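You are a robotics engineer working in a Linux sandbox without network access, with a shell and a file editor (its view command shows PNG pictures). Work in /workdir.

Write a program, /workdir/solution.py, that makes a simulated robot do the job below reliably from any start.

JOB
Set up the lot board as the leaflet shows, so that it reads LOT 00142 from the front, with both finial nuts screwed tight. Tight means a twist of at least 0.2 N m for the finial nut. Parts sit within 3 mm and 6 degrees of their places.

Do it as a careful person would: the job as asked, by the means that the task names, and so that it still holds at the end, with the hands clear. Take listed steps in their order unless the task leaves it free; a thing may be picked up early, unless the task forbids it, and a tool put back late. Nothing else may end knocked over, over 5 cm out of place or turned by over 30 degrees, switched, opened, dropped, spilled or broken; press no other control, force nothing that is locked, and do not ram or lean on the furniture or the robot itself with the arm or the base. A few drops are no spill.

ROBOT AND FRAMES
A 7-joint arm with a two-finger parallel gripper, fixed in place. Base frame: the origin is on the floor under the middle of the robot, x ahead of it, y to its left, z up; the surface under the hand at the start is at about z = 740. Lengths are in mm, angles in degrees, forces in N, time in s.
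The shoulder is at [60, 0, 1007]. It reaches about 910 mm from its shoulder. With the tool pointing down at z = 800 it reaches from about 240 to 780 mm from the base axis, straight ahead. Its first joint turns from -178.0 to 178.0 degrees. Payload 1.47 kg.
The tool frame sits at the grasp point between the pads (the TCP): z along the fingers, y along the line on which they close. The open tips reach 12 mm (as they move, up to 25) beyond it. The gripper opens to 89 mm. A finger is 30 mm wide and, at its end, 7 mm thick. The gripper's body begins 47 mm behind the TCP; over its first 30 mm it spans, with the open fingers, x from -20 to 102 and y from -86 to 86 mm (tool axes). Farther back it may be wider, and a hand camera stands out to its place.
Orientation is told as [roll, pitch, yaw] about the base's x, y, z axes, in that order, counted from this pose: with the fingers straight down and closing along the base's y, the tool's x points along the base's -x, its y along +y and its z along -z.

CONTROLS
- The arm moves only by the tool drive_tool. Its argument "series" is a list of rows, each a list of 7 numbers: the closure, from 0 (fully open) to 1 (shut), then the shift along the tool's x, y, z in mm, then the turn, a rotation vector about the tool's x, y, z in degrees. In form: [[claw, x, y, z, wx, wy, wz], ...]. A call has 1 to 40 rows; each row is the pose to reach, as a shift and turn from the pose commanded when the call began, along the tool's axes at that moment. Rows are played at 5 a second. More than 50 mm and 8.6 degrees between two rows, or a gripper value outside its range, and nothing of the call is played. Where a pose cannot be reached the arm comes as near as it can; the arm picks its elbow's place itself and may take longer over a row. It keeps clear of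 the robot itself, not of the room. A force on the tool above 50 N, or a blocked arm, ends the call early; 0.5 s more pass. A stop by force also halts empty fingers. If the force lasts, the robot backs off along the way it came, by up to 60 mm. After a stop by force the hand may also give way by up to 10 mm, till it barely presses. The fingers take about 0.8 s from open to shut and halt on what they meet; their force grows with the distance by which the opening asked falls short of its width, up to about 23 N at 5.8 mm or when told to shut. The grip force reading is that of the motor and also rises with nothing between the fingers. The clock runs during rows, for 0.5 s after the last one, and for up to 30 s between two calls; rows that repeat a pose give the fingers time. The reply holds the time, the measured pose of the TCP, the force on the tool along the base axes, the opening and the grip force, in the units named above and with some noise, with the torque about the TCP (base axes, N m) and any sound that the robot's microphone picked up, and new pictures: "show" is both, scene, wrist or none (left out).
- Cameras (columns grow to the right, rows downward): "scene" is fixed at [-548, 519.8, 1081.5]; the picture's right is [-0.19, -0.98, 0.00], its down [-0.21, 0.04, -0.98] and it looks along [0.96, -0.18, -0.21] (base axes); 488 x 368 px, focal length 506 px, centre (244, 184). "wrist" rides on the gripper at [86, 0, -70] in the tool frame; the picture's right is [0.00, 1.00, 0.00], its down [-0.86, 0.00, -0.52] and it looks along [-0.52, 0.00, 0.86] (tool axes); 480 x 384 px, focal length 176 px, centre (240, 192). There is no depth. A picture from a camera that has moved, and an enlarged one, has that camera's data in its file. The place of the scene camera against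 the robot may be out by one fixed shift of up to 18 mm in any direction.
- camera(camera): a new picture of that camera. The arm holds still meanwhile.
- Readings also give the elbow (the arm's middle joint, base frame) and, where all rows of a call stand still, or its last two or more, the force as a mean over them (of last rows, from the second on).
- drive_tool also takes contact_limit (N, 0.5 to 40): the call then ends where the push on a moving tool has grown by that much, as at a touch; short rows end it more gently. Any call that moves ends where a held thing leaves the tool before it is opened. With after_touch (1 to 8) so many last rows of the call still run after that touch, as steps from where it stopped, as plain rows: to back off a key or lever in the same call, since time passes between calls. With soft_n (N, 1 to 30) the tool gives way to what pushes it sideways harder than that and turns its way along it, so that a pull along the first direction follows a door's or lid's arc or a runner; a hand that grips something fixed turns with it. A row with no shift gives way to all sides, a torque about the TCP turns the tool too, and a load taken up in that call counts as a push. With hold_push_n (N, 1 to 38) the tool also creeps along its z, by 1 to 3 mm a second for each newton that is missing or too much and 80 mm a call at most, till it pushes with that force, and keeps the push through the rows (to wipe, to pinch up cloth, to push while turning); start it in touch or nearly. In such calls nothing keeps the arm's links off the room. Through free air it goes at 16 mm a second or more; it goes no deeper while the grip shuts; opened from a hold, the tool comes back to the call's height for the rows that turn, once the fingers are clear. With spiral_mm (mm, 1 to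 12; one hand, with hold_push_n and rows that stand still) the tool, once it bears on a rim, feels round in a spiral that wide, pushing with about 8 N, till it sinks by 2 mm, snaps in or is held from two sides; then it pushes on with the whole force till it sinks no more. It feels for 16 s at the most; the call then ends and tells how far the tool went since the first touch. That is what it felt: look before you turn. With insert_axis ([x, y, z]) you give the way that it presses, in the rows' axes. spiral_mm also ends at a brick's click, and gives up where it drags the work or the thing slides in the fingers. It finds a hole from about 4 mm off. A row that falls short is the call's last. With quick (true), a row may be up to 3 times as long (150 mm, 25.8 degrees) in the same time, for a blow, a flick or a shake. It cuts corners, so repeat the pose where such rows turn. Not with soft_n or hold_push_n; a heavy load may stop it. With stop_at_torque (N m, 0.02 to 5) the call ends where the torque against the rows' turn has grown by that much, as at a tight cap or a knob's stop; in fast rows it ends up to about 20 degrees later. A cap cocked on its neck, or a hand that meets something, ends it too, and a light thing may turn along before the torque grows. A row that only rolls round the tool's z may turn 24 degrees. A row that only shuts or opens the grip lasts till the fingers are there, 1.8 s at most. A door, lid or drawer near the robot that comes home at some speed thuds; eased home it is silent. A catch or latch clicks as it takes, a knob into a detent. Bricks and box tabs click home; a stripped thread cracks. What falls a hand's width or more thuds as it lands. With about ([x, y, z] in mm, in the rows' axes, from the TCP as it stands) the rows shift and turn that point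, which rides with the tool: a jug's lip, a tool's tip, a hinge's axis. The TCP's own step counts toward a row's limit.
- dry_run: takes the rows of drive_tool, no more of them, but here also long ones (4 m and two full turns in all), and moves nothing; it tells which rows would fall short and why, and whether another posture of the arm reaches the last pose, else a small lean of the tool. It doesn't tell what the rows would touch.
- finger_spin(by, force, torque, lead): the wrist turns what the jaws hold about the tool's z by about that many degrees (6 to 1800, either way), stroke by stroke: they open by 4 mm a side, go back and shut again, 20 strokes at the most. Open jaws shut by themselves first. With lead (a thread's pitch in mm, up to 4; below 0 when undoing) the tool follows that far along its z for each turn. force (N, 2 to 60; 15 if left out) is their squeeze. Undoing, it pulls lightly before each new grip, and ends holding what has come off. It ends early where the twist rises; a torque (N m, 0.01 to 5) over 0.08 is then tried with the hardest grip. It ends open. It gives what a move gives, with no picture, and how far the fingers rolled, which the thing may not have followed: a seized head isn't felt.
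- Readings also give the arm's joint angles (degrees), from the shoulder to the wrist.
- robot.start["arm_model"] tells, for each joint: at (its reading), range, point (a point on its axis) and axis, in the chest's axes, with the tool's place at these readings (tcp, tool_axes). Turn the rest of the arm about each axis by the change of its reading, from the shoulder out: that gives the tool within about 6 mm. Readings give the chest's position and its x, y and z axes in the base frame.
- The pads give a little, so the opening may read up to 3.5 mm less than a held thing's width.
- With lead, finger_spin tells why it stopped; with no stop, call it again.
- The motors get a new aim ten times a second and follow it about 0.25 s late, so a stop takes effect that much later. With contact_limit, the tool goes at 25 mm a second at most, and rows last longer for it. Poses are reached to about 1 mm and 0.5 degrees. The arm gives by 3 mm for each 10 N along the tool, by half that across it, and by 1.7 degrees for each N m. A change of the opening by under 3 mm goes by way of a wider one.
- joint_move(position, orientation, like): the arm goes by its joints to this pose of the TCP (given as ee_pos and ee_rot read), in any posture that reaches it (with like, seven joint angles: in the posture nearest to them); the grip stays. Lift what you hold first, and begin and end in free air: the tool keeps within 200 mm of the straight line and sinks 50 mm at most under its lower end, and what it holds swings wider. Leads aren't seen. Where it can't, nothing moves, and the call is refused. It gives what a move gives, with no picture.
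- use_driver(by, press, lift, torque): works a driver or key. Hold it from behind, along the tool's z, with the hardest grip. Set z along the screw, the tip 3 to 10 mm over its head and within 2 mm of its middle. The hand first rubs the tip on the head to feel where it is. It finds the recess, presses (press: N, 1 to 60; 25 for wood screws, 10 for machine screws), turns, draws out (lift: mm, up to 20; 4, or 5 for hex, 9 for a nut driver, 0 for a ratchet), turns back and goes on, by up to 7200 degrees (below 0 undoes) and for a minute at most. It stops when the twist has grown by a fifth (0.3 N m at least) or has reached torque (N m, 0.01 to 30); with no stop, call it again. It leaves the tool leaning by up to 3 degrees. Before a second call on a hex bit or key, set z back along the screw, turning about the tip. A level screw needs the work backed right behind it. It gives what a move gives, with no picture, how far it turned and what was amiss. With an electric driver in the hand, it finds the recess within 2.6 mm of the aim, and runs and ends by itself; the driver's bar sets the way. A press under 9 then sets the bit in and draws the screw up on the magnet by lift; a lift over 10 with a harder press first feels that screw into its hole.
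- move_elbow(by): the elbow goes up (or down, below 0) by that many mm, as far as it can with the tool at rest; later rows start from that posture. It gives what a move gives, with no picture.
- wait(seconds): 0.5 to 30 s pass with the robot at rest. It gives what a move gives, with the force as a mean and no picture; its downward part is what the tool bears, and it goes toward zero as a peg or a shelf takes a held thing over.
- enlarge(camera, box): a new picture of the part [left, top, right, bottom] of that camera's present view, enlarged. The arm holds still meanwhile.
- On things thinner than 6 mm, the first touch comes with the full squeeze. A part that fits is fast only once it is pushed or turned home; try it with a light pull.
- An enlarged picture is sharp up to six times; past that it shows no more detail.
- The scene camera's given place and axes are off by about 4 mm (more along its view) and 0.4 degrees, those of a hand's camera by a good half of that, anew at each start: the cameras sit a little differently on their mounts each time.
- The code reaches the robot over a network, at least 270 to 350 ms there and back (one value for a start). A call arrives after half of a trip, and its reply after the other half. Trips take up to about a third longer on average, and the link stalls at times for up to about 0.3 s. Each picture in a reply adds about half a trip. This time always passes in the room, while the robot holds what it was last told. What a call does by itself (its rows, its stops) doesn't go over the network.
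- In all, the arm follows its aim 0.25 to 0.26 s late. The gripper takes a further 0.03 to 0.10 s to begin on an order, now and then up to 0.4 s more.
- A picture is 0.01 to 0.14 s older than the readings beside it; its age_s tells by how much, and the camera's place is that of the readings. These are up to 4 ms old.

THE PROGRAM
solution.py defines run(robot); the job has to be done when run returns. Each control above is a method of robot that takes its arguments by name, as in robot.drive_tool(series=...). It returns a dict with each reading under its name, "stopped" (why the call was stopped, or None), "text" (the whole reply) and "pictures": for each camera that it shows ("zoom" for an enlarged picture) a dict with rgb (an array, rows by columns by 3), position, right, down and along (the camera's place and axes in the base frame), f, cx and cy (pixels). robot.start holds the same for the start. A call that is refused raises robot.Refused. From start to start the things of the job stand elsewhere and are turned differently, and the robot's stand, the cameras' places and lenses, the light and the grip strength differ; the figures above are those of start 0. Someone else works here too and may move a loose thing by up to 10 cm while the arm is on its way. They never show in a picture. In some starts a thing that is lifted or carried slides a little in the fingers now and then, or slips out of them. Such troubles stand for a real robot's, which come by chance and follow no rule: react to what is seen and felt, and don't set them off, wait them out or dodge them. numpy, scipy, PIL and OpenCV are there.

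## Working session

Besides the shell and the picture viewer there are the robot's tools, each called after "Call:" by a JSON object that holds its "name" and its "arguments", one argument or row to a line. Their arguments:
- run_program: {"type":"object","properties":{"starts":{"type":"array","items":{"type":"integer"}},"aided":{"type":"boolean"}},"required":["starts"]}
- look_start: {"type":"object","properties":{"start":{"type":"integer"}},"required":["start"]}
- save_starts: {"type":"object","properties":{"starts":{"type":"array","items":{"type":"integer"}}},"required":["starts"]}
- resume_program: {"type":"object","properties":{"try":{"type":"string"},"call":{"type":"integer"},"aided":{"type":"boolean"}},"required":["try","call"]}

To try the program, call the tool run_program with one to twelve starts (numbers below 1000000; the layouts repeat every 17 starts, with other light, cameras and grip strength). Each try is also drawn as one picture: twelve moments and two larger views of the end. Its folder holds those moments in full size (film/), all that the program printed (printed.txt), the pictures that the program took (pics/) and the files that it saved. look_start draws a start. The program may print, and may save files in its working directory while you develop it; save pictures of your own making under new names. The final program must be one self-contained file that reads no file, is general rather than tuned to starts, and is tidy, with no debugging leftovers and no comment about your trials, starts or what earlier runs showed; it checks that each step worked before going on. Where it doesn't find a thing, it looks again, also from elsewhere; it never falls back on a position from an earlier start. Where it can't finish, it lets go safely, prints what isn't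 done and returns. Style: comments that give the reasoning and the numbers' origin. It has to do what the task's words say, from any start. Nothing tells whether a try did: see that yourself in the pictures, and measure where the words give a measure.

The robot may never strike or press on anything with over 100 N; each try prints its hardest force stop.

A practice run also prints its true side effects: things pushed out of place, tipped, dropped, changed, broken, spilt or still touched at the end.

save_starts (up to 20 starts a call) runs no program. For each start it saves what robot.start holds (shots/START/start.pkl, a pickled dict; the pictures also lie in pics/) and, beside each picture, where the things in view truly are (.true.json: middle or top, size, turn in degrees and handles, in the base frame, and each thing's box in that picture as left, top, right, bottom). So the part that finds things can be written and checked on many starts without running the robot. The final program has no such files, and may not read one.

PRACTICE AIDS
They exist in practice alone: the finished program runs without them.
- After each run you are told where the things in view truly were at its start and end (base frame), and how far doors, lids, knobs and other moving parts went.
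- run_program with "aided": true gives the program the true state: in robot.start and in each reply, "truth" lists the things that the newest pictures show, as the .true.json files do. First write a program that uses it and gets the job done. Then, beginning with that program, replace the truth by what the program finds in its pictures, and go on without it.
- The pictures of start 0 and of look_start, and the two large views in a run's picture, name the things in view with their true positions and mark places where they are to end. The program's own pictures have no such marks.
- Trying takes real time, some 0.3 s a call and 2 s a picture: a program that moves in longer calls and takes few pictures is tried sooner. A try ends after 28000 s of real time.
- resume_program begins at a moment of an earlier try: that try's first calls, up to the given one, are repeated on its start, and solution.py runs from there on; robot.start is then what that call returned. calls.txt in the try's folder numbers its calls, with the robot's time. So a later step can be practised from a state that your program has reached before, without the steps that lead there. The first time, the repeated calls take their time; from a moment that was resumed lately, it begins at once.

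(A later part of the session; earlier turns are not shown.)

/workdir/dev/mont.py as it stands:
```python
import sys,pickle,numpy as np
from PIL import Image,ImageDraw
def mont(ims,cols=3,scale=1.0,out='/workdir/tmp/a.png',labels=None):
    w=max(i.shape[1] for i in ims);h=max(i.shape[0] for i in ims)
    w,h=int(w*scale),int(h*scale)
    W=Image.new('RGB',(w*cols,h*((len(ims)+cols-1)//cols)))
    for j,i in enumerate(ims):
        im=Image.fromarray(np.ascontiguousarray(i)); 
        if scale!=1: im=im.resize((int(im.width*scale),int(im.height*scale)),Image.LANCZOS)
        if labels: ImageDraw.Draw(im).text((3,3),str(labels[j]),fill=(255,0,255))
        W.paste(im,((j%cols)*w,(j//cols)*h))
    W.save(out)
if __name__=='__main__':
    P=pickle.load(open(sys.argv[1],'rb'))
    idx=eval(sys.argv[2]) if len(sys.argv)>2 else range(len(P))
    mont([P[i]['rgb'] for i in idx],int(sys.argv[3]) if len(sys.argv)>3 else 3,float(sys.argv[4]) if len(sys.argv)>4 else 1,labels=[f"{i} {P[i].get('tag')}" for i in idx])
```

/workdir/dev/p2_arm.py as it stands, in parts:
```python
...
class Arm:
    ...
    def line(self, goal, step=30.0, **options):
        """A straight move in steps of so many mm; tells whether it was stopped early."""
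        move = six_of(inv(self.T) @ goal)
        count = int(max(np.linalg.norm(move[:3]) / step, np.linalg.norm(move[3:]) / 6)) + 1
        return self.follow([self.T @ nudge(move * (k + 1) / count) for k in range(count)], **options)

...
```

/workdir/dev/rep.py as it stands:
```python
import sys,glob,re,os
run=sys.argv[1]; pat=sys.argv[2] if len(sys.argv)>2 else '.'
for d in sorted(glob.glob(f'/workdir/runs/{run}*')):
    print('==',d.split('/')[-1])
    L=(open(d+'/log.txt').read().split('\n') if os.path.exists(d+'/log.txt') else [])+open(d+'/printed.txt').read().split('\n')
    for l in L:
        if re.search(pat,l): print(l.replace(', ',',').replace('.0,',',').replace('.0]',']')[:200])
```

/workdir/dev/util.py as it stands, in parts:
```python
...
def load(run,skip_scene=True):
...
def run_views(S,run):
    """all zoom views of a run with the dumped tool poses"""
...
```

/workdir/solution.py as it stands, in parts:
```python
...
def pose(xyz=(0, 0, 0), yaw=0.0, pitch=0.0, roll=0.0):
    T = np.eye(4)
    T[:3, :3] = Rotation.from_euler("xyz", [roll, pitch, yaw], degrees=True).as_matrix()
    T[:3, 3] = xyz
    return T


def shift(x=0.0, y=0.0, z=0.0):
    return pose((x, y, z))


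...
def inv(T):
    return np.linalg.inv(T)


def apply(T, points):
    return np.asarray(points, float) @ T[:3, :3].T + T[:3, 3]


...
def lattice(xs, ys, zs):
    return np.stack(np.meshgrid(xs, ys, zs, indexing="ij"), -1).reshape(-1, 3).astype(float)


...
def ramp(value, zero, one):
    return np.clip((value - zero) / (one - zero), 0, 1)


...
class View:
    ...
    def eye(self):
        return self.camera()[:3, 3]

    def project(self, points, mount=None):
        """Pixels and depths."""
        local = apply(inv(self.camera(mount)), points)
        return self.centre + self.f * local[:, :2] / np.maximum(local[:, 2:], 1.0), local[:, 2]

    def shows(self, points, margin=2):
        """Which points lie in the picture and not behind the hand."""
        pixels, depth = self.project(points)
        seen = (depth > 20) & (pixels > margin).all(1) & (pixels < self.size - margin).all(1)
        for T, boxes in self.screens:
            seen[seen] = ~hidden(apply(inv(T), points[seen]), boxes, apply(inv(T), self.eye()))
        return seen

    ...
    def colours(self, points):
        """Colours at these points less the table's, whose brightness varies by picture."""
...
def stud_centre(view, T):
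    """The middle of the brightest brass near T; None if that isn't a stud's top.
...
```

Call:
{"name": "run_program", "arguments": {
  "starts": [60,62,66,67,69,61],
  "aided": true
}}

```text
start 60: the program ran to its end; ended at 649 s after 300 calls; force stops 0; side effects: none; picture: runs/025_start60/film.png
truly, at the start (base frame, mm): lot board frame middle [457.0, 414.0, 809.0], turned -41.0 degrees; number zero tile middle [193.0, 584.0, 782.0], turned -42.0 degrees; number zero tile middle [694.0, 100.0, 782.0], turned -64.0 degrees; number one tile middle [620.0, 251.0, 782.0], turned -64.0 degrees; number four tile middle [151.0, 622.0, 782.0], turned -42.0 degrees; number two tile middle [645.0, 200.0, 782.0], turned -64.0 degrees; header bar middle [341.0, 268.0, 754.0], turned -39.0 degrees; finial nut middle [246.0, 442.0, 757.0], turned 154.0 degrees; finial nut middle [489.0, 113.0, 757.0], turned 61.0 degrees; number nine tile middle [670.0, 150.0, 782.0], turned -64.0 degrees; tile holder middle [657.0, 175.0, 752.0], turned -64.0 degrees
truly, at the end (base frame, mm): lot board frame middle [457.0, 414.0, 809.0], turned -41.0 degrees; number zero tile middle [419.0, 446.0, 800.0], turned -41.0 degrees; number zero tile middle [381.0, 479.0, 800.0], turned -41.0 degrees; number one tile middle [457.0, 414.0, 800.0], turned -41.0 degrees; number four tile middle [495.0, 381.0, 800.0], turned -41.0 degrees; number two tile middle [533.0, 350.0, 800.0], turned -41.0 degrees; header bar middle [457.0, 415.0, 852.0], turned -40.0 degrees; finial nut middle [252.0, 509.0, 757.0], turned 116.0 degrees; finial nut middle [489.0, 113.0, 757.0], turned 61.0 degrees
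Trying again: no tile 2 shows in the holders.
Trying again: no tile 2 shows in the holders.
Trying again: no tile 2 shows in the holders.
Trying again: a stud can't be made out.
Trying again: the finial nut slipped out of the fingers.
NOT DONE: dropped

start 62: the program ran to its end; ended at 947 s after 306 calls; force stops 0; side effects: none; picture: runs/025_start62/film.png
truly, at the start (base frame, mm): lot board frame middle [370.0, 463.0, 809.0], turned -51.0 degrees; number zero tile middle [94.0, 663.0, 782.0], turned -29.0 degrees; number zero tile middle [662.0, 171.0, 782.0], turned -39.0 degrees; number one tile middle [532.0, 278.0, 782.0], turned -39.0 degrees; number four tile middle [45.0, 690.0, 782.0], turned -29.0 degrees; number two tile middle [575.0, 242.0, 782.0], turned -39.0 degrees; header bar middle [283.0, 366.0, 754.0], turned 125.0 degrees; finial nut middle [149.0, 387.0, 757.0], turned 91.0 degrees; finial nut middle [379.0, 169.0, 757.0], turned -154.0 degrees; number seven tile middle [143.0, 636.0, 782.0], turned -29.0 degrees; tile holder middle [94.0, 663.0, 752.0], turned -29.0 degrees
truly, at the end (base frame, mm): lot board frame middle [370.0, 463.0, 809.0], turned -51.0 degrees; number zero tile middle [338.0, 501.0, 800.0], turned -51.0 degrees; number zero tile middle [307.0, 541.0, 800.0], turned -51.0 degrees; number one tile middle [370.0, 462.0, 800.0], turned -51.0 degrees; number four tile middle [401.0, 424.0, 800.0], turned -51.0 degrees; number two tile middle [432.0, 385.0, 800.0], turned -51.0 degrees; header bar middle [371.0, 462.0, 852.0], turned -51.0 degrees; finial nut middle [281.0, 573.0, 883.0], turned -49.0 degrees; finial nut middle [459.0, 352.0, 883.0], turned -77.0 degrees
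solution.py:1220: RuntimeWarning: invalid value encountered in arccos
  note('  grip', part.name, grip[2, 3], np.degrees(np.arccos(-grip[2, 2])), cost(grip) - 2 * grip[2, 3], self.clearance(apply(part.T @ grip, hand_hull(part.opening)), [part]), 'roll', wrist_roll(part.T @ grip), None if place is None else wrist_roll(place @ grip))

start 66: the program ran to its end; ended at 983 s after 331 calls; force stops 0; side effects: none; picture: runs/025_start66/film.png
truly, at the start (base frame, mm): lot board frame middle [440.0, 326.0, 809.0], turned -36.0 degrees; number zero tile middle [179.0, 481.0, 782.0], turned -28.0 degrees; number zero tile middle [727.0, -2.0, 782.0], turned -37.0 degrees; number one tile middle [593.0, 100.0, 782.0], turned -37.0 degrees; number four tile middle [129.0, 507.0, 782.0], turned -28.0 degrees; number two tile middle [637.0, 66.0, 782.0], turned -37.0 degrees; header bar middle [334.0, 209.0, 754.0], turned -62.0 degrees; finial nut middle [138.0, 321.0, 757.0], turned 149.0 degrees; finial nut middle [447.0, 31.0, 757.0], turned 165.0 degrees; number nine tile middle [682.0, 32.0, 782.0], turned -37.0 degrees; tile holder middle [660.0, 49.0, 752.0], turned -37.0 degrees
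truly, at the end (base frame, mm): lot board frame middle [440.0, 326.0, 809.0], turned -36.0 degrees; number zero tile middle [400.0, 354.0, 800.0], turned -36.0 degrees; number zero tile middle [359.0, 383.0, 800.0], turned -36.0 degrees; number one tile middle [440.0, 326.0, 800.0], turned -36.0 degrees; number four tile middle [481.0, 296.0, 800.0], turned -36.0 degrees; number two tile middle [521.0, 268.0, 800.0], turned -36.0 degrees; header bar middle [440.0, 326.0, 852.0], turned -36.0 degrees; finial nut middle [325.0, 408.0, 883.0], turned 12.0 degrees; finial nut middle [555.0, 243.0, 883.0], turned -64.0 degrees

start 67: the program ran to its end; ended at 1027 s after 334 calls; force stops 0; side effects: none; picture: runs/025_start67/film.png
truly, at the start (base frame, mm): lot board frame middle [355.0, 469.0, 809.0], turned 132.0 degrees; number zero tile middle [172.0, 674.0, 782.0], turned -53.0 degrees; number zero tile middle [703.0, 216.0, 782.0], turned -15.0 degrees; number one tile middle [541.0, 260.0, 782.0], turned -15.0 degrees; number four tile middle [139.0, 719.0, 782.0], turned -53.0 degrees; number two tile middle [595.0, 245.0, 782.0], turned -15.0 degrees; header bar middle [267.0, 367.0, 754.0], turned -48.0 degrees; finial nut middle [97.0, 528.0, 757.0], turned 120.0 degrees; finial nut middle [482.0, 304.0, 757.0], turned 135.0 degrees; number nine tile middle [649.0, 231.0, 782.0], turned -15.0 degrees; tile holder middle [622.0, 238.0, 752.0], turned -15.0 degrees
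truly, at the end (base frame, mm): lot board frame middle [355.0, 468.0, 809.0], turned 132.0 degrees; number zero tile middle [388.0, 432.0, 800.0], turned 132.0 degrees; number zero tile middle [421.0, 394.0, 800.0], turned 132.0 degrees; number one tile middle [354.0, 468.0, 800.0], turned 132.0 degrees; number four tile middle [321.0, 506.0, 800.0], turned 132.0 degrees; number two tile middle [287.0, 543.0, 800.0], turned 132.0 degrees; header bar middle [354.0, 468.0, 852.0], turned 132.0 degrees; finial nut middle [259.0, 573.0, 883.0], turned -32.0 degrees; finial nut middle [450.0, 363.0, 883.0], turned -62.0 degrees

start 69: the program ran to its end; ended at 1030 s after 317 calls; force stops 0; side effects: none; picture: runs/025_start69/film.png
truly, at the start (base frame, mm): lot board frame middle [386.0, 422.0, 809.0], turned 157.0 degrees; number zero tile middle [161.0, 600.0, 782.0], turned -7.0 degrees; number zero tile middle [671.0, 118.0, 782.0], turned -73.0 degrees; number one tile middle [623.0, 279.0, 782.0], turned -73.0 degrees; number four tile middle [106.0, 607.0, 782.0], turned -7.0 degrees; number two tile middle [639.0, 225.0, 782.0], turned -73.0 degrees; header bar middle [390.0, 121.0, 754.0], turned -47.0 degrees; finial nut middle [148.0, 450.0, 757.0], turned 75.0 degrees; finial nut middle [447.0, 188.0, 757.0], turned 158.0 degrees; number seven tile middle [217.0, 593.0, 782.0], turned -7.0 degrees; tile holder middle [161.0, 600.0, 752.0], turned -7.0 degrees
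truly, at the end (base frame, mm): lot board frame middle [386.0, 421.0, 809.0], turned 157.0 degrees; number zero tile middle [431.0, 402.0, 800.0], turned 157.0 degrees; number zero tile middle [478.0, 382.0, 800.0], turned 157.0 degrees; number one tile middle [385.0, 422.0, 800.0], turned 157.0 degrees; number four tile middle [339.0, 442.0, 800.0], turned 157.0 degrees; number two tile middle [293.0, 461.0, 800.0], turned 157.0 degrees; header bar middle [385.0, 422.0, 852.0], turned 157.0 degrees; finial nut middle [255.0, 478.0, 883.0], turned -46.0 degrees; finial nut middle [516.0, 365.0, 883.0], turned -88.0 degrees
Trying again: the arm refused a move: it found no way there; nothing moved.
solution.py:1220: RuntimeWarning: invalid value encountered in arccos
  note('  grip', part.name, grip[2, 3], np.degrees(np.arccos(-grip[2, 2])), cost(grip) - 2 * grip[2, 3], self.clearance(apply(part.T @ grip, hand_hull(part.opening)), [part]), 'roll', wrist_roll(part.T @ grip), None if place is None else wrist_roll(place @ grip))

start 61: the program ran to its end; ended at 441 s after 264 calls; force stops 0; side effects: none; picture: runs/025_start61/film.png
truly, at the start (base frame, mm): lot board frame middle [345.0, 434.0, 809.0], turned -61.0 degrees; number zero tile middle [110.0, 660.0, 782.0], turned -69.0 degrees; number zero tile middle [631.0, 111.0, 782.0], turned -68.0 degrees; number one tile middle [569.0, 267.0, 782.0], turned -68.0 degrees; number four tile middle [90.0, 713.0, 782.0], turned -69.0 degrees; number two tile middle [590.0, 215.0, 782.0], turned -68.0 degrees; header bar middle [247.0, 329.0, 754.0], turned 138.0 degrees; finial nut middle [87.0, 539.0, 757.0], turned -12.0 degrees; finial nut middle [437.0, 167.0, 757.0], turned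 157.0 degrees; number seven tile middle [130.0, 608.0, 782.0], turned -69.0 degrees; tile holder middle [110.0, 660.0, 752.0], turned -69.0 degrees; leaflet middle [464.0, 654.0, 873.0], turned -36.0 degrees
truly, at the end (base frame, mm): lot board frame middle [345.0, 434.0, 809.0], turned -61.0 degrees; number zero tile middle [322.0, 478.0, 800.0], turned -61.0 degrees; number zero tile middle [297.0, 522.0, 800.0], turned -62.0 degrees; number one tile middle [346.0, 434.0, 800.0], turned -61.0 degrees; number four tile middle [369.0, 391.0, 800.0], turned -61.0 degrees; number two tile middle [394.0, 346.0, 800.0], turned -61.0 degrees; header bar middle [247.0, 329.0, 754.0], turned 138.0 degrees; finial nut middle [87.0, 539.0, 757.0], turned -12.0 degrees; finial nut middle [437.0, 167.0, 757.0], turned 157.0 degrees
Trying again: a stud can't be made out.
Trying again: a stud can't be made out.
Trying again: a stud can't be made out.
Trying again: a stud can't be made out.
Trying again: a stud can't be made out.
NOT DONE: a step has failed five times
```

```bash
cd /workdir; python3 dev/rep.py 025 'true|pressed|DROP|TROUBLE|  grip ' | cut -c1-150 | grep -v measure | head -150
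```

```text
== 025_start60
  grip tile 0 52.5 0.0 2.12 56.73 roll -107.26 -83.36
  true [-1.24,-0,-12.2,-0.4]
  pressed -0.4 [0.5,0.5,1]
  grip tile 0 52.5 0.0 1.66 95.21 roll -60.88 -88.32
  true [-0.49,-0.19,0.1,-0.1]
  pressed -0.2 [0.2,0.1,0.6]
  grip tile 1 76.5 0.0 7.42 25.94 roll 87.78 86.65
  true [-0.29,0.17,-2.4,0.2]
  pressed -0.2 [-0.6,0,1.1]
  grip tile 4 52.5 0.0 1.72 100.0 roll -56.23 -98.23
  true [-0.09,-0.5,-2.3,0.5]
  pressed -0.2 [-0.5,0.1,-0.3]
TROUBLE no tile 2 shows in the holders [134.5,513.4,948.1,0.3] 338.2
TROUBLE no tile 2 shows in the holders [91.1,454.7,948.2,-75.09] 374.3
TROUBLE no tile 2 shows in the holders [73.8,452.4,949.5,-90] 407.4
  grip tile 2 52.5 0.0 1.77 66.51 roll 82.58 76.86
  true [-0.4,0.66,0,-0.5]
  pressed -0.2 [0.7,0.4,0.4]
  grip header bar 31.99 30.0 9.88 81.33 roll 80.28 85.44
  holes 283.9 [0.05,0.05,-0.1] true [-0.32,0.81,0,-0.39]
  held header bar 1.86 0.9 far -2.94 0.35 22.3 true [-0.86,-0.38,-3.5,-0.45]
  true [-0.86,-0.38,-3.5,-0.45]
  pressed -0.1 [-0.4,0.5,1.1]
TROUBLE a stud can't be made out [294.3,532,1060.3,154.47] 578.1
  grip finial nut 27.5 0.0 0.76 30.62 roll -68.03 None
DROP time_s: 639.5
TROUBLE the finial nut slipped out of the fingers [315.5,489,965.7,-166.3] 639.5
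== 025_start61
  grip tile 0 52.5 0.0 212.29 4.87 roll -100.59 -52.95
  true [1.05,1.42,-0.3,-0.5]
  pressed -0.1 [-0.7,0.8,0.1]
  grip tile 0 52.5 0.0 0.91 86.1 roll -25.04 -57.01
  true [-0.38,0.15,-0.5,-0.2]
  pressed -0.3 [-0.5,-0.4,-0.1]
  grip tile 1 52.5 0.0 1.62 83.79 roll -83.94 -61.71
  true [0.8,0.31,-0.2,-0.4]
  pressed -0.2 [0.3,0,1.2]
  grip tile 4 55.08 12.0 2.31 100.0 roll -23.2 -66.9
  true [0.25,-0.41,-0.3,-0.32]
  pressed -0.4 [-0.2,-0.7,1.4]
  grip tile 2 52.5 0.0 1.8 99.28 roll -89.61 -72.36
  true [0.62,0.88,-0.3,-0.5]
  pressed -0.1 [0.4,-0.3,1.4]
  grip header bar 31.99 30.0 9.83 51.48 roll 100.5 -60.67
TROUBLE a stud can't be made out [306.2,506.9,1060.6,-61.64] 389.9
  grip header bar 31.99 30.0 9.83 50.81 roll 100.44 -60.6
TROUBLE a stud can't be made out [305.3,505.8,1060.5,-61.11] 401.3
  grip header bar 31.99 30.0 9.83 50.73 roll 100.5 -60.64
TROUBLE a stud can't be made out [304.9,505.1,1060.8,-61.24] 412.2
  grip header bar 31.99 30.0 9.83 50.88 roll 100.51 -60.62
TROUBLE a stud can't be made out [305.6,505.6,1060.8,-61] 423.1
  grip header bar 31.99 30.0 9.83 50.95 roll 100.5 -60.61
TROUBLE a stud can't be made out [304.4,506.9,1061.6,-61.07] 434.1
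== 025_start62
  grip tile 0 52.5 0.0 3.49 27.95 roll -124.89 -63.6
  true [-1.11,0.26,-0.2,0.1]
  pressed -0.1 [0.7,-0.1,0.4]
  grip tile 0 52.5 0.0 1.47 100.0 roll -64.11 -68.09
  true [-1.79,0.08,-0.6,-0.1]
  pressed -0.2 [1,-0.8,1.2]
  grip tile 1 52.5 0.0 7.59 25.89 roll 69.51 107.1
  true [-0.26,0.7,0,-0]
  pressed -0.1 [-0.5,-0.4,1.2]
  grip tile 4 55.08 12.0 2.84 100.0 roll -59.85 -77.93
  true [-0.6,-0.23,-2.11,-0.32]
  pressed -0.2 [0.1,0.7,0.8]
  grip tile 2 52.5 0.0 1.79 83.06 roll 63.94 96.84
  true [-0.95,0.19,-4.1,0.1]
  pressed -0.3 [0.5,0.3,1.5]
  grip header bar 31.99 30.0 9.93 41.48 roll -64.57 105.89
  holes 284.1 [-0.45,0.2,-0.04] true [0.97,-0.44,0,0.36]
  held header bar 1.59 0.81 far -9.44 0.33 22.1 true [0.7,0.45,-0.42,0.15]
  true [0.7,0.45,-0.42,0.15]
  pressed -0.2 [0.4,-0.8,0.4]
  grip finial nut 27.5 0.0 0.02 91.33 roll 1.68 None
  held finial nut -4.36 0.97 far -4.55 0.98 25.3 true [-0.73,0.05,-2.7,-165.1]
  true [-0.73,0.05,1.66,-165.1]
  pressed -0.4 [-0.1,0.4,0.9]
  grip finial nut 27.5 nan 0.03 71.29 roll -2.57 None
  held finial nut 0.66 0.88 far 0.37 0.91 25.7 true [-0.24,-0.22,-0,-9]
  true [-0.24,-0.22,-0,-9]
  pressed -0.2 [-0.8,0.2,0.6]
== 025_start66
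  grip tile 0 52.5 0.0 101.9 12.84 roll -142.62 -91.89
  true [0.21,-0.22,-3.8,-0.3]
  pressed -0.2 [-0.2,-0.7,0.9]
  grip tile 0 52.5 0.0 1.93 86.55 roll -76.11 -97.71
  true [-0.38,0.18,-0.2,0.5]
  pressed -0.1 [0,1,0.2]
  grip tile 1 52.5 0.0 1.39 71.85 roll 48.02 76.63
  true [0.52,0.35,0.41,-0.1]
  pressed 0.0 [-1,0.1,0.6]
  grip tile 4 52.5 0.0 1.99 100.0 roll -70.02 -108.79
  true [-0.56,-0.06,0.3,0.1]
  pressed -0.1 [0.4,0.7,0.4]
  grip tile 2 52.5 0.0 1.23 83.33 roll 44.37 66.05
  true [0.08,-0.48,0.4,-0.2]
  pressed -0.3 [-0.7,0,-0.3]
  grip header bar 31.99 30.0 9.96 52.42 roll 97.45 75.24
  holes 284.3 [0.35,0.45,0.18] true [0.65,-1.56,0,-0.15]
  held header bar 0.91 0.89 far -2.75 0.35 21.9 true [0.52,-0.71,0.16,0.5]
  true [0.52,-0.71,0.16,0.5]
  pressed -0.1 [-0.5,-0.2,0.5]
  grip finial nut 30.55 15.0 2.06 30.31 roll 1.19 None
  held finial nut 0.18 0.81 far -1.55 0.54 25.2 true [1.48,-0.3,-0.33,-105.53]
  true [1.48,-0.3,-0.33,-105.53]
  pressed -0.3 [0.1,0,0.6]
  grip finial nut 27.5 0.0 0.05 64.03 roll 4.58 None
  held finial nut 0.88 0.79 far 0.7 0.94 25.3 true [1.19,-0.19,-0.2,-15.3]
  true [1.19,-0.19,-0.2,-15.3]
  held finial nut 0.43 0.87 far -0.09 0.92 25.3 true [1.17,-0.18,-0.4,-15.3]
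  pressed -0.2 [0,-0.4,0.8]
== 025_start67
  grip tile 0 52.5 0.0 15.98 37.01 roll -146.66 95.08
  true [0.26,-0.26,-2,-0.3]
  pressed -0.4 [0.2,0,0.5]
  grip tile 0 55.08 12.0 2.94 40.44 roll -46.21 100.51
  true [0.05,-0.2,-7.2,0.44]
  pressed -0.5 [0.2,0.2,-0.3]
  grip tile 1 52.5 0.0 1.31 33.46 roll 43.19 -74.46
  true [-0.33,-0.16,0.2,0.3]
  pressed -0.2 [0.3,0.7,0.7]
  grip tile 4 56.15 20.0 5.32 75.94 roll -42.49 110.37
  true [0.02,-0.15,0,0.37]
  pressed -0.2 [0.7,-0.2,0.8]
  grip tile 2 52.5 0.0 1.16 90.01 roll 39.17 -65.15
  true [0.12,-0.44,-0.1,0.4]
  pressed -0.3 [0.8,-0.5,0.5]
  grip header bar 31.99 30.0 9.97 42.76 roll -69.8 104.13
  holes 284.3 [0.15,-0.2,-0.24] true [0.16,1.11,0,0.19]
  held header bar 0.5 0.89 far 0.51 0.89 22.0 true [0.01,-0.39,0.3,-0.2]
  true [0.01,-0.39,0.3,-0.2]
  pressed -0.2 [0,-0.2,0.3]
  grip finial nut 30.55 15.0 51.23 17.96 roll 79.75 None
  held finial nut -0.36 0.91 far -0.6 0.82 25.9 true [-0.26,-0.56,-0.6,-0.23]
  true [-0.26,-0.56,-0.6,-0.23]
  pressed -0.2 [-0.1,0,1.1]
  grip finial nut 27.5 0.0 0.05 63.2 roll -4.69 None
  held finial nut -0.36 0.85 far -0.55 0.83 26.0 true [-1.11,-0.04,-0.1,-149.4]
  true [-1.11,-0.04,-0.1,-149.4]
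  pressed -0.2 [0.4,0.1,0.4]
== 025_start69
  grip tile 0 52.5 0.0 1.79 31.83 roll -95.92 65.45
  true [0.11,0.09,0.6,-0]
  pressed -0.2 [-0.1,-1.2,-0.1]
  grip tile 0 52.5 0.0 1.81 85.11 roll -92.56 70.25
  true [0.63,0.12,0.4,-0.1]
  pressed -0.1 [-0.3,0.2,0.9]
  grip tile 1 52.5 0.0 1.73 36.96 roll -80.54 75.37
```

```bash
cd /workdir && python3 dev/rep.py 025_start60 '.' | tail -60 | cut -c1-220
```

```text
  frame [456.5,413.92,740,-40.45] 0.89 [-0.46,0.08,0]
  true [-0.4,0.66,0,-0.5]
  aim False [[-0.66,-0.15],[-0.68,-0.17]]
  lowered 24.3 [[0.34,-0.15],[0.32,-0.17]] [0.4,-0.2,0] [-0.04,0.01,0]
  pressed -0.2 [0.7,0.4,0.4]
  measure header bar [340.67,267.16,740,141.49] 0.83 0.85 [0.3,2.38,0.59] true [0.27,-0.86,0,179.51]
paler -0.1 True
  grip header bar 31.99 30.0 9.88 81.33 roll 80.28 85.44
  sight stud_centre [0.16,0.77]
  sight stud_centre [0.18,0.11]
  studs 284.02 [0.17,0.44,-0.13]
  sight hole_centre [0.1,0.3]
  sight hole_centre [-0,-0.2]
  holes 283.9 [0.05,0.05,-0.1] true [-0.32,0.81,0,-0.39]
  last look 0.88 [0.57,0.11] [0.49,-0.11]
  gripped 22.3 [0.32,0.39,0.29,0.31,-0.1,-0.18]
  frame [457.4,413.49,740,-40.73] 0.84 [0.79,-0.18,-0.14]
  held header bar 1.86 0.9 far -2.94 0.35 22.3 true [-0.86,-0.38,-3.5,-0.45]
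  true [-0.86,-0.38,-3.5,-0.45]
  aim False [[-0.16,0.22],[-0.37,-0.01]]
  lowered 34.62 [[-0.06,-0.61],[1.03,0.67]] [0.1,0.5,-1.3] [-0.03,-0.02,-0.03]
  borne -0.03
  lowered 3.01
  pressed -0.1 [-0.4,0.5,1.1]
  sight stud_centre None
  frame [456.89,414.14,740,-40.45] 0.92 [-0.02,-0.02,0.14]
  sight stud_centre None
  frame [456.58,414.27,740,-40.45] 0.92 [-0.32,-0.1,-0]
TROUBLE a stud can't be made out [294.3,532,1060.3,154.47] 578.1
  sight stud_centre None
  frame [456.7,414.34,740,-40.44] 0.91 [0.05,0.13,0.01]
  sight stud_centre [0.3,0.68]
  grip finial nut 27.5 0.0 0.76 30.62 roll -68.03 None
  measure finial nut [245.52,441.75,740,-45] 0.97 0.78 [-1.3,-2.4,0] true [0.16,0.52,0,-161]
stand up [-25.8,71.1,105.7,120.3,-54.9,79.1,-37.8] 411.2
  last look 1.0 [-0.3,0.42] [0.3,0.42]
  gripped 25.6 [0.41,-0.19,0,0.1,-0.3,-0.1]
STOP stopped in row 27: the held thing left the tool; the commanded pose is now the measured one [315.5,489,965.7,-166.3] 0.1 639.5
DROP time_s: 639.5
ee_pos: [315.5,489,965.7]
ee_rot: [-0.2,-0.2,-166.3]
wrist_force: [-0.2,-0.9,-0.3]
ft_torque: [0.02,-0.03,0.03]
gripper_width: 0.1
finger_force: 22.1
joint angles: [71.6,15.9,-10.6,97.3,3.4,67.1,46.4]
elbow: [107.6,119.3,1273.9]
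joints allow a turn about the tool's z of: [130,-230]
chest position: [0,0.1,1007.1]
chest axes: [[1,0,0],[0,1,0],[0,0,1]]
heard: thud
stopped in row 27: the held thing left the tool; the commanded pose is now the measured one
TROUBLE the finial nut slipped out of the fingers [315.5,489,965.7,-166.3] 639.5
joints [[10,10,-53,0,0],[46,29,-53,8,-11],[81,48,-56,15,-22],[45,41,22,4,1],[36,20,36,7,-10],[48,53,20,-7,-2],[57,74,30,-8,18],[20,48,4,-20,17],[7,27,13,-24,-13],[9,15,36,-9,-3],[56,52,21,5,1],[56,52,
Trying again: no tile 2 shows in the holders.
Trying again: no tile 2 shows in the holders.
Trying again: no tile 2 shows in the holders.
Trying again: a stud can't be made out.
Trying again: the finial nut slipped out of the fingers.
NOT DONE: dropped
```

```bash
cd /workdir && python3 dev/rep.py 025_start60 'holder|survey|ink|found' | cut -c1-200; cat > dev/t30.py <<'E'
import sys; sys.path.insert(0,'/workdir'); sys.path.insert(0,'/workdir/dev')
import solution as S, numpy as np
from util import *
ims=[]
for run in ('025_start60','025_start61'):
    V=run_views(S,run)
    for i,v in enumerate(V):
        if v.f>1000 and abs(v.eye()[2]-(879+275))<4:
            ims.append(v.rgb); print(run,i,v.tag,np.round(v.eye()))
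print(len(ims))
import inspect; print(inspect.getsource(mont))
mont(ims[:6]+ims[-3:],3)
E
python3 dev/t30.py
```

```text
== 025_start60
survey 3 frame [460.48,415.74,740,-40.48] bar [342.41,268.82,740,140.9] nuts [491.14,112.52,740,-0] [248.14,442.52,740,-0] leaflet [563.14,496.52,740,-45]
 holder [660.66,173.95,740,115.86] 4 [('0',-85),('9',-28),('2',28),('1',84)]
 holder [194.47,586.98,740,137.62] 3 [('7',-57),('0',2),('4',56)]
 holder [656.92,174.64,740,116.16] 0.81 [('0',-84),('9',-29),('2',27),('1',83)]
ink 0.27 False
 holder [192.37,583.81,740,138.1] 0.68 [('7',-56),('0',0),('4',56)]
ink 0.27 False
 holder [656.68,175.6,740,116.28] 0.77 [('9',-29),('2',27),('1',83)]
ink 0.15 False
 holder [192.39,583.97,740,137.92] 0.85 [('7',-56),('4',56)]
ink 0.2 False
 holder [656.44,175.77,740,116.26] 0.84 [('9',-31)]
 holder [191.82,583.36,740,138.51] 0.88 [('7',-56)]
TROUBLE no tile 2 shows in the holders [134.5,513.4,948.1,0.3] 338.2
found again tile holder
found again tile holder
 holder [657.17,174.51,740,116.2] 0.67 []
 holder [191.81,583.48,740,138.56] 0.79 [('7',-56)]
TROUBLE no tile 2 shows in the holders [91.1,454.7,948.2,-75.09] 374.3
found again tile holder
found again tile holder
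 holder [657.19,174.66,740,116.2] 0.71 []
 holder [191.67,583.54,740,138.52] 0.78 [('7',-56)]
TROUBLE no tile 2 shows in the holders [73.8,452.4,949.5,-90] 407.4
found again tile holder
found again tile holder
 holder [657.22,174.93,740,116.21] 0.7 [('9',-28),('2',27)]
ink 0.2 False
Trying again: no tile 2 shows in the holders.
Trying again: no tile 2 shows in the holders.
Trying again: no tile 2 shows in the holders.
025_start60 58 261_zoom [ 349.  507. 1153.]
025_start60 59 263_zoom [ 565.  322. 1154.]
025_start60 68 304_zoom [ 348.  507. 1152.]
025_start60 71 308_zoom [ 349.  507. 1152.]
025_start60 74 312_zoom [ 350.  507. 1153.]
025_start60 77 316_zoom [ 350.  506. 1152.]
025_start61 41 237_zoom [ 275.  561. 1156.]
025_start61 44 241_zoom [ 278.  563. 1155.]
025_start61 51 250_zoom [ 278.  564. 1153.]
025_start61 54 255_zoom [ 276.  562. 1157.]
025_start61 61 264_zoom [ 276.  564. 1154.]
025_start61 64 268_zoom [ 276.  561. 1156.]
025_start61 71 278_zoom [ 275.  564. 1156.]
025_start61 74 282_zoom [ 276.  562. 1156.]
025_start61 81 291_zoom [ 275.  563. 1154.]
025_start61 84 295_zoom [ 275.  563. 1157.]
16
def mont(ims,cols=3,scale=1.0,out='/workdir/tmp/a.png',labels=None):
    w=max(i.shape[1] for i in ims);h=max(i.shape[0] for i in ims)
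    w,h=int(w*scale),int(h*scale)
    W=Image.new('RGB',(w*cols,h*((len(ims)+cols-1)//cols)))
    for j,i in enumerate(ims):
        im=Image.fromarray(np.ascontiguousarray(i)); 
        if scale!=1: im=im.resize((int(im.width*scale),int(im.height*scale)),Image.LANCZOS)
        if labels: ImageDraw.Draw(im).text((3,3),str(labels[j]),fill=(255,0,255))
        W.paste(im,((j%cols)*w,(j//cols)*h))
    W.save(out)
```

View /workdir/tmp/a.png

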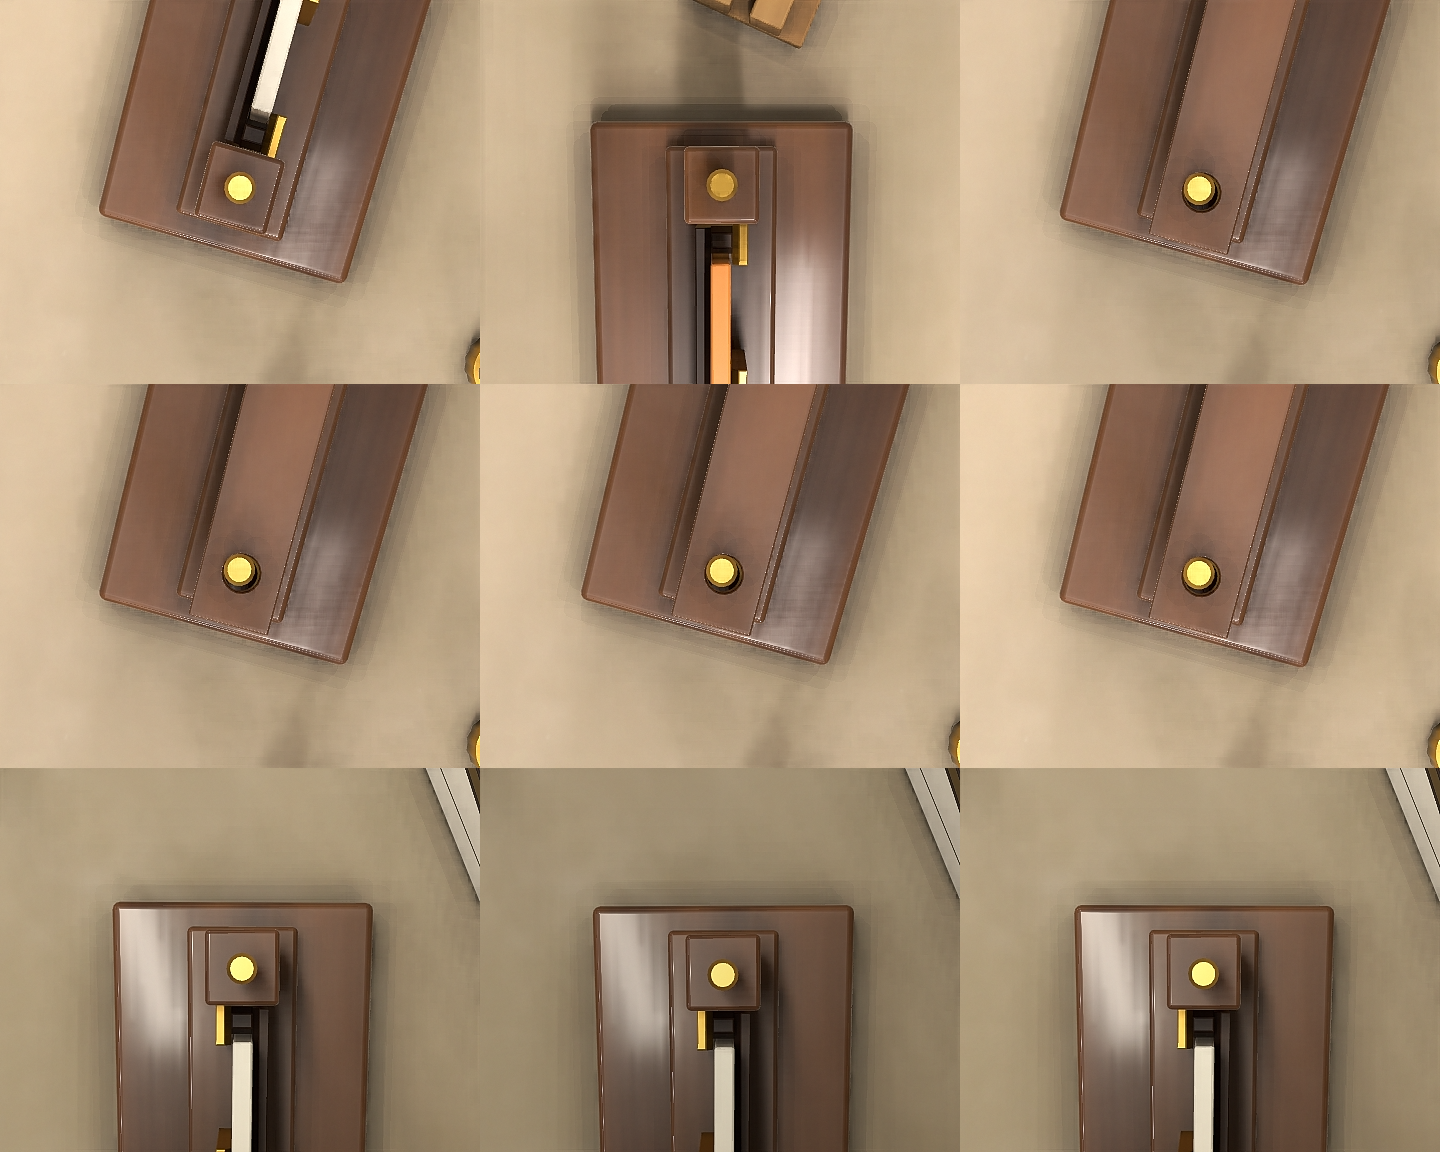

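```bash
cd /workdir && cat > dev/t31.py <<'E'
import sys,glob,os; sys.path.insert(0,'/workdir'); sys.path.insert(0,'/workdir/dev')
import solution as S, numpy as np
from util import *
for d in sorted(glob.glob('runs/02[45]_*')):
    run=os.path.basename(d)
    V=run_views(S,run)
    n=0
    for i,v in enumerate(V):
        if v.f>1000 and abs(v.eye()[2]-(879+275))<4 and v.e['truth'] and n<4:
            fr=[t for t in v.e['truth'] if 'frame' in t['name']]
            if not fr: continue
            F=S.pose((*fr[0]['centre'][:2],740),fr[0]['yaw'])
            T=min((F@S.shift(x,0,139) for x in (-142,142)),key=lambda T:np.linalg.norm(T[:2,3]-v.eye()[:2]))
            disc=S.lattice(*[np.arange(-7,7.1,.2)]*2,[0]); 
            c=v.colours(S.apply(T,disc)); w=(c[:,2]>.2)*S.ramp(c[:,0]-np.percentile(c[c[:,2]>.2,0],80),-.3,-.15); m=w@disc/w.sum()
            r=np.hypot(*(disc-m).T[:2])
            print(run,i,S.stud_centre(v,T) is not None,round(w.sum()*.04),np.round(np.median(c[r<2],0),2),np.round(np.median(c[(r>3.3)&(r<3.8)],0),2),np.round(np.median(c[r>6],0),2)); n+=1
E
python3 dev/t31.py
cat > dev/t32.py <<'E'
import sys; sys.path.insert(0,'/workdir'); sys.path.insert(0,'/workdir/dev')
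import solution as S, numpy as np
from util import *
V=run_views(S,'025_start60')
T=S.pose((657,174.7,740),116.2)
ims=[]
for i,v in enumerate(V):
    if abs(v.eye()[2]-1043)<5 and 30<i<55 and np.linalg.norm(v.eye()[:2]-T[:2,3])<170 and v.f<900:
        out=[]
        for x in (-28,28):
            out.append(np.round(np.median(v.colours(S.apply(T,S.lattice(np.arange(x-15,x+15),[0],[76.5]))),0),2))
        print(i,v.tag,S.apply(S.inv(T),v.eye()).round(),out,[ (round(np.degrees(np.arctan2(o[2],o[1]))),round(np.hypot(*o[1:]),2)) for o in out]); ims.append(v.rgb)
mont(ims[:6],3)
E
python3 dev/t32.py
```

```text
024_start68 46 True 27 [-0.07  0.13  0.6 ] [-0.61  0.17  0.56] [-0.62  0.13 -0.04]
024_start68 47 True 30 [-0.1   0.15  0.6 ] [-0.5   0.18  0.57] [-0.66  0.23  0.11]
024_start68 56 True 30 [-0.18  0.14  0.6 ] [-0.6   0.16  0.59] [-0.67  0.19  0.04]
024_start68 62 True 28 [0.19 0.08 0.57] [-0.59  0.17  0.65] [-0.4   0.12 -0.04]
024_start70 45 True 27 [0.28 0.11 0.57] [-0.59  0.18  0.61] [-0.34  0.08 -0.09]
024_start70 46 True 27 [0.2  0.12 0.6 ] [-0.58  0.19  0.64] [-0.51  0.15 -0.01]
024_start70 55 True 27 [0.28 0.1  0.55] [-0.64  0.18  0.68] [-0.27  0.13 -0.04]
024_start70 61 True 29 [-0.06  0.15  0.63] [-0.42  0.17  0.58] [-0.61  0.17  0.01]
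024_start71 45 True 28 [-0.07  0.13  0.6 ] [-0.63  0.17  0.57] [-0.61  0.09 -0.08]
024_start71 46 True 27 [0.12 0.13 0.61] [-0.53  0.18  0.61] [-0.57  0.2   0.05]
024_start71 55 True 27 [-0.11  0.13  0.6 ] [-0.68  0.17  0.63] [-0.68  0.15 -0.01]
024_start71 61 True 28 [0.19 0.01 0.58] [-0.68  0.17  0.71] [-0.37  0.11 -0.05]
025_start60 58 False 27 [ 0.18 -0.11  0.41] [-0.6   0.18  0.58] [-0.58  0.16 -0.  ]
025_start60 59 True 31 [-0.27  0.14  0.64] [-0.6   0.19  0.57] [-0.72  0.2   0.06]
025_start60 68 False 27 [ 0.16 -0.05  0.45] [-0.61  0.18  0.6 ] [-0.55  0.16  0.01]
025_start60 71 False 27 [ 0.15 -0.03  0.46] [-0.62  0.18  0.61] [-0.55  0.16  0.01]
025_start61 41 False 26 [ 0.37 -0.05  0.33] [-0.71  0.19  0.6 ] [-0.29  0.07 -0.08]
025_start61 44 False 26 [ 0.38 -0.04  0.31] [-0.71  0.19  0.59] [-0.27  0.07 -0.09]
025_start61 51 False 26 [ 0.37 -0.09  0.3 ] [-0.7   0.19  0.59] [-0.27  0.07 -0.09]
025_start61 54 False 26 [ 0.38 -0.03  0.32] [-0.71  0.2   0.59] [-0.28  0.07 -0.09]
025_start66 40 True 28 [-0.    0.13  0.6 ] [-0.52  0.17  0.56] [-0.66  0.16 -0.  ]
025_start66 50 True 27 [-0.    0.13  0.61] [-0.58  0.18  0.61] [-0.59  0.19  0.05]
025_start66 56 True 27 [0.15 0.12 0.59] [-0.6   0.19  0.63] [-0.44  0.1  -0.05]
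025_start67 41 True 48 [-0.29  0.17  0.63] [-0.41  0.19  0.54] [-0.63  0.25  0.1 ]
025_start67 42 True 28 [-0.06  0.13  0.6 ] [-0.55  0.18  0.56] [-0.62  0.2   0.05]
025_start67 51 True 28 [0.06 0.13 0.58] [-0.49  0.18  0.62] [-0.43  0.21  0.06]
025_start67 57 True 28 [0.03 0.13 0.58] [-0.57  0.18  0.63] [-0.6   0.14 -0.02]
025_start69 43 True 30 [-0.04  0.15  0.62] [-0.44  0.19  0.6 ] [-0.71  0.23  0.07]
025_start69 44 True 28 [0.11 0.13 0.58] [-0.55  0.19  0.6 ] [-0.54  0.16 -0.01]
025_start69 53 True 28 [0.19 0.13 0.58] [-0.49  0.19  0.66] [-0.41  0.17  0.  ]
025_start69 59 True 27 [0.16 0.13 0.58] [-0.61  0.19  0.69] [-0.41  0.12 -0.06]
31 181_zoom [ -1. 130. 302.] [array([ 0.13,  0.18, -0.24], dtype=float32), array([-0.16,  0.24,  0.51], dtype=float32)] [(-53, np.float32(0.3)), (65, np.float32(0.56))]
37 196_zoom [ 42. 129. 299.] [array([ 0.14,  0.16, -0.24], dtype=float32), array([-0.15,  0.21,  0.52], dtype=float32)] [(-56, np.float32(0.29)), (68, np.float32(0.56))]
43 209_zoom [ 41. 131. 301.] [array([ 0.15,  0.17, -0.24], dtype=float32), array([-0.14,  0.22,  0.52], dtype=float32)] [(-55, np.float32(0.29)), (67, np.float32(0.56))]
49 222_zoom [ 41. 131. 302.] [array([ 0.16,  0.21, -0.24], dtype=float32), array([-0.13,  0.26,  0.51], dtype=float32)] [(-49, np.float32(0.32)), (63, np.float32(0.57))]
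```

View /workdir/tmp/a.png

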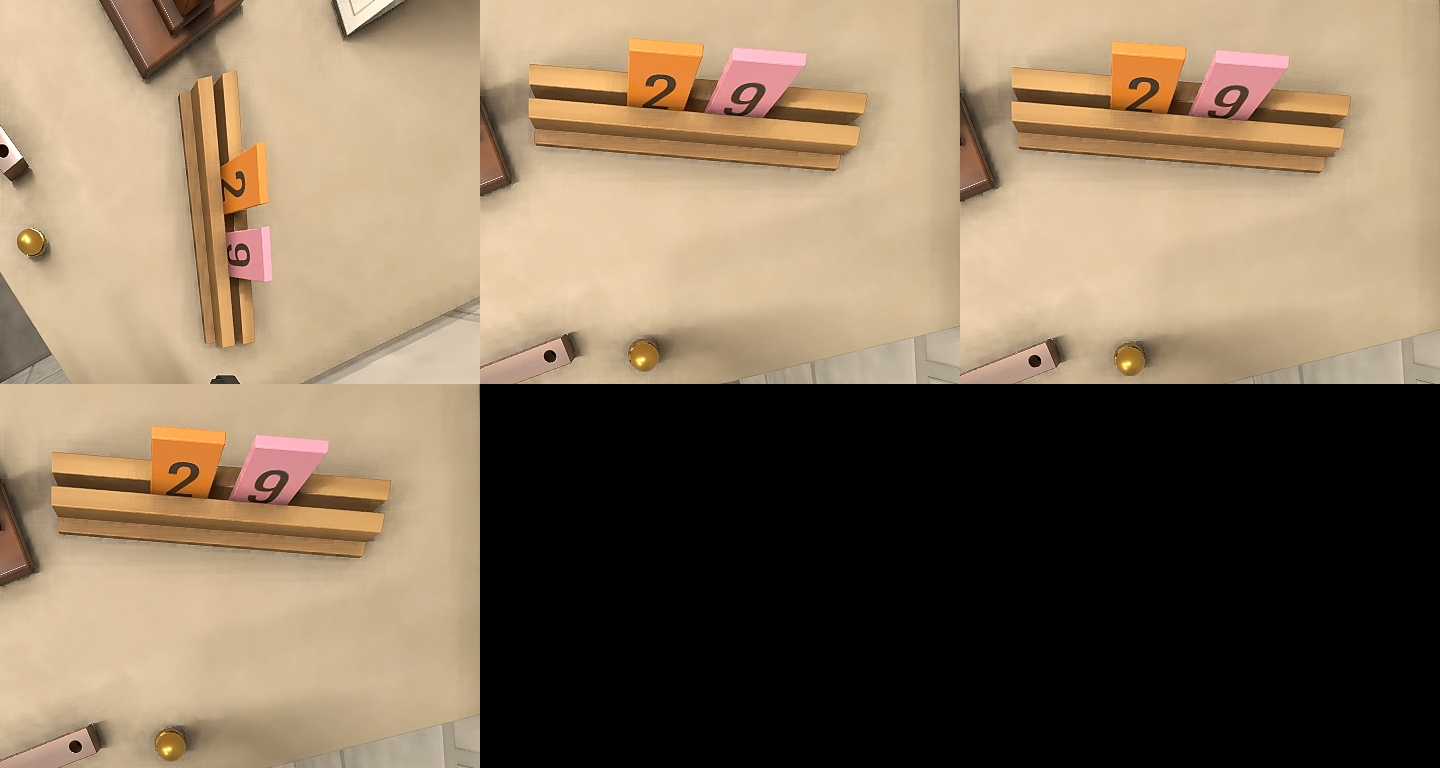

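```bash
cd /workdir && cat > dev/t33.py <<'E'
import sys,glob,os,pickle; sys.path.insert(0,'/workdir'); sys.path.insert(0,'/workdir/dev')
import solution as S, numpy as np
from util import *
W={'zero':'0','one':'1','two':'2','four':'4','seven':'7','nine':'9'}
rows=[]
for d in sorted(glob.glob('runs/01[2-9]_*')+glob.glob('runs/02[45]_*')):
    run=os.path.basename(d)
    try: V=run_views(S,run)
    except Exception as e: continue
    for i,v in enumerate(V):
        if not v.e.get('truth') or v.e.get('load'): continue
        for t in v.e['truth']:
            if 'number' not in t['name'] or abs(t['centre'][2]-782)>1: continue
            T=S.pose((*t['centre'][:2],746),t['yaw']); e=S.apply(S.inv(T),v.eye())
            top=S.apply(T,S.lattice(np.arange(-12,13),[0],[72])); face=S.apply(T,S.lattice(np.arange(-12,13),[3*np.sign(e[1])],[63]))
            if not v.shows(top).all() or np.linalg.norm(e)>420 or e[2]<250: continue
            def rgb(P):
                u=v.project(P)[0].astype(int); return np.median(v.rgb[u[:,1],u[:,0]],0)
            ok=abs(e[1])>70 and v.shows(face).all()
            rows.append((run,W[t['name'].split()[1]],np.median(v.colours(top),0),rgb(top),np.median(v.colours(face),0) if ok else None,rgb(face) if ok else None))
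pickle.dump(rows,open('tmp/tilecol.pkl','wb'))
import matplotlib; matplotlib.use('Agg'); import matplotlib.pyplot as P
f,ax=P.subplots(1,2,figsize=(15,8)); C={'0':'k','1':'y','2':'r','4':'g','7':'b','9':'m'}
for k,(ci,ri) in enumerate(((2,3),(4,5))):
    for dg in C:
        for clip in (0,1):
            X=np.array([r[ci] for r in rows if r[1]==dg and r[ci] is not None and (r[ri].max()>=248)==clip])
            if len(X): ax[k].scatter(X[:,1],X[:,2],c=C[dg],marker='x' if clip else '.',s=25)
    ax[k].grid(); ax[k].set_aspect('equal')
P.tight_layout(); P.savefig('tmp/a.png')
print(len(rows),len({r[0] for r in rows}))
E
python3 dev/t33.py
```

```text
Traceback (most recent call last):
  File "/workdir/dev/t33.py", line 22, in <module>
    import matplotlib; matplotlib.use('Agg'); import matplotlib.pyplot as P
    ^^^^^^^^^^^^^^^^^
ModuleNotFoundError: No module named 'matplotlib'
```

```bash
cd /workdir && cat > dev/t34.py <<'E'
import pickle,numpy as np,cv2
rows=pickle.load(open('tmp/tilecol.pkl','rb'))
C={'0':(0,0,0),'1':(0,190,190),'2':(0,0,255),'4':(0,160,0),'7':(255,0,0),'9':(255,0,255)}
im=np.full((700,1300,3),255,np.uint8); s=380
for k,(ci,ri) in enumerate(((2,3),(4,5))):
    ox,oy=330+650*k,430
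    for g in np.arange(-.8,.81,.2):
        cv2.line(im,(int(ox+g*s),0),(int(ox+g*s),700),(225,225,225) if abs(g)>.01 else (90,90,90)); 
    for g in np.arange(-.6,1.21,.2): cv2.line(im,(650*k,int(oy-g*s)),(650*k+650,int(oy-g*s)),(225,225,225) if abs(g)>.01 else (90,90,90))
    for r in rows:
        if r[ci] is None: continue
        p=(int(ox+r[ci][1]*s),int(oy-r[ci][2]*s))
        if r[ri].max()>=248: cv2.drawMarker(im,p,C[r[1]],cv2.MARKER_TILTED_CROSS,7)
        else: cv2.circle(im,p,1,C[r[1]],-1)
cv2.imwrite('tmp/a.png',im); print(len(rows),len({r[0] for r in rows}))
E
python3 dev/t34.py
```

```text
776 48
```

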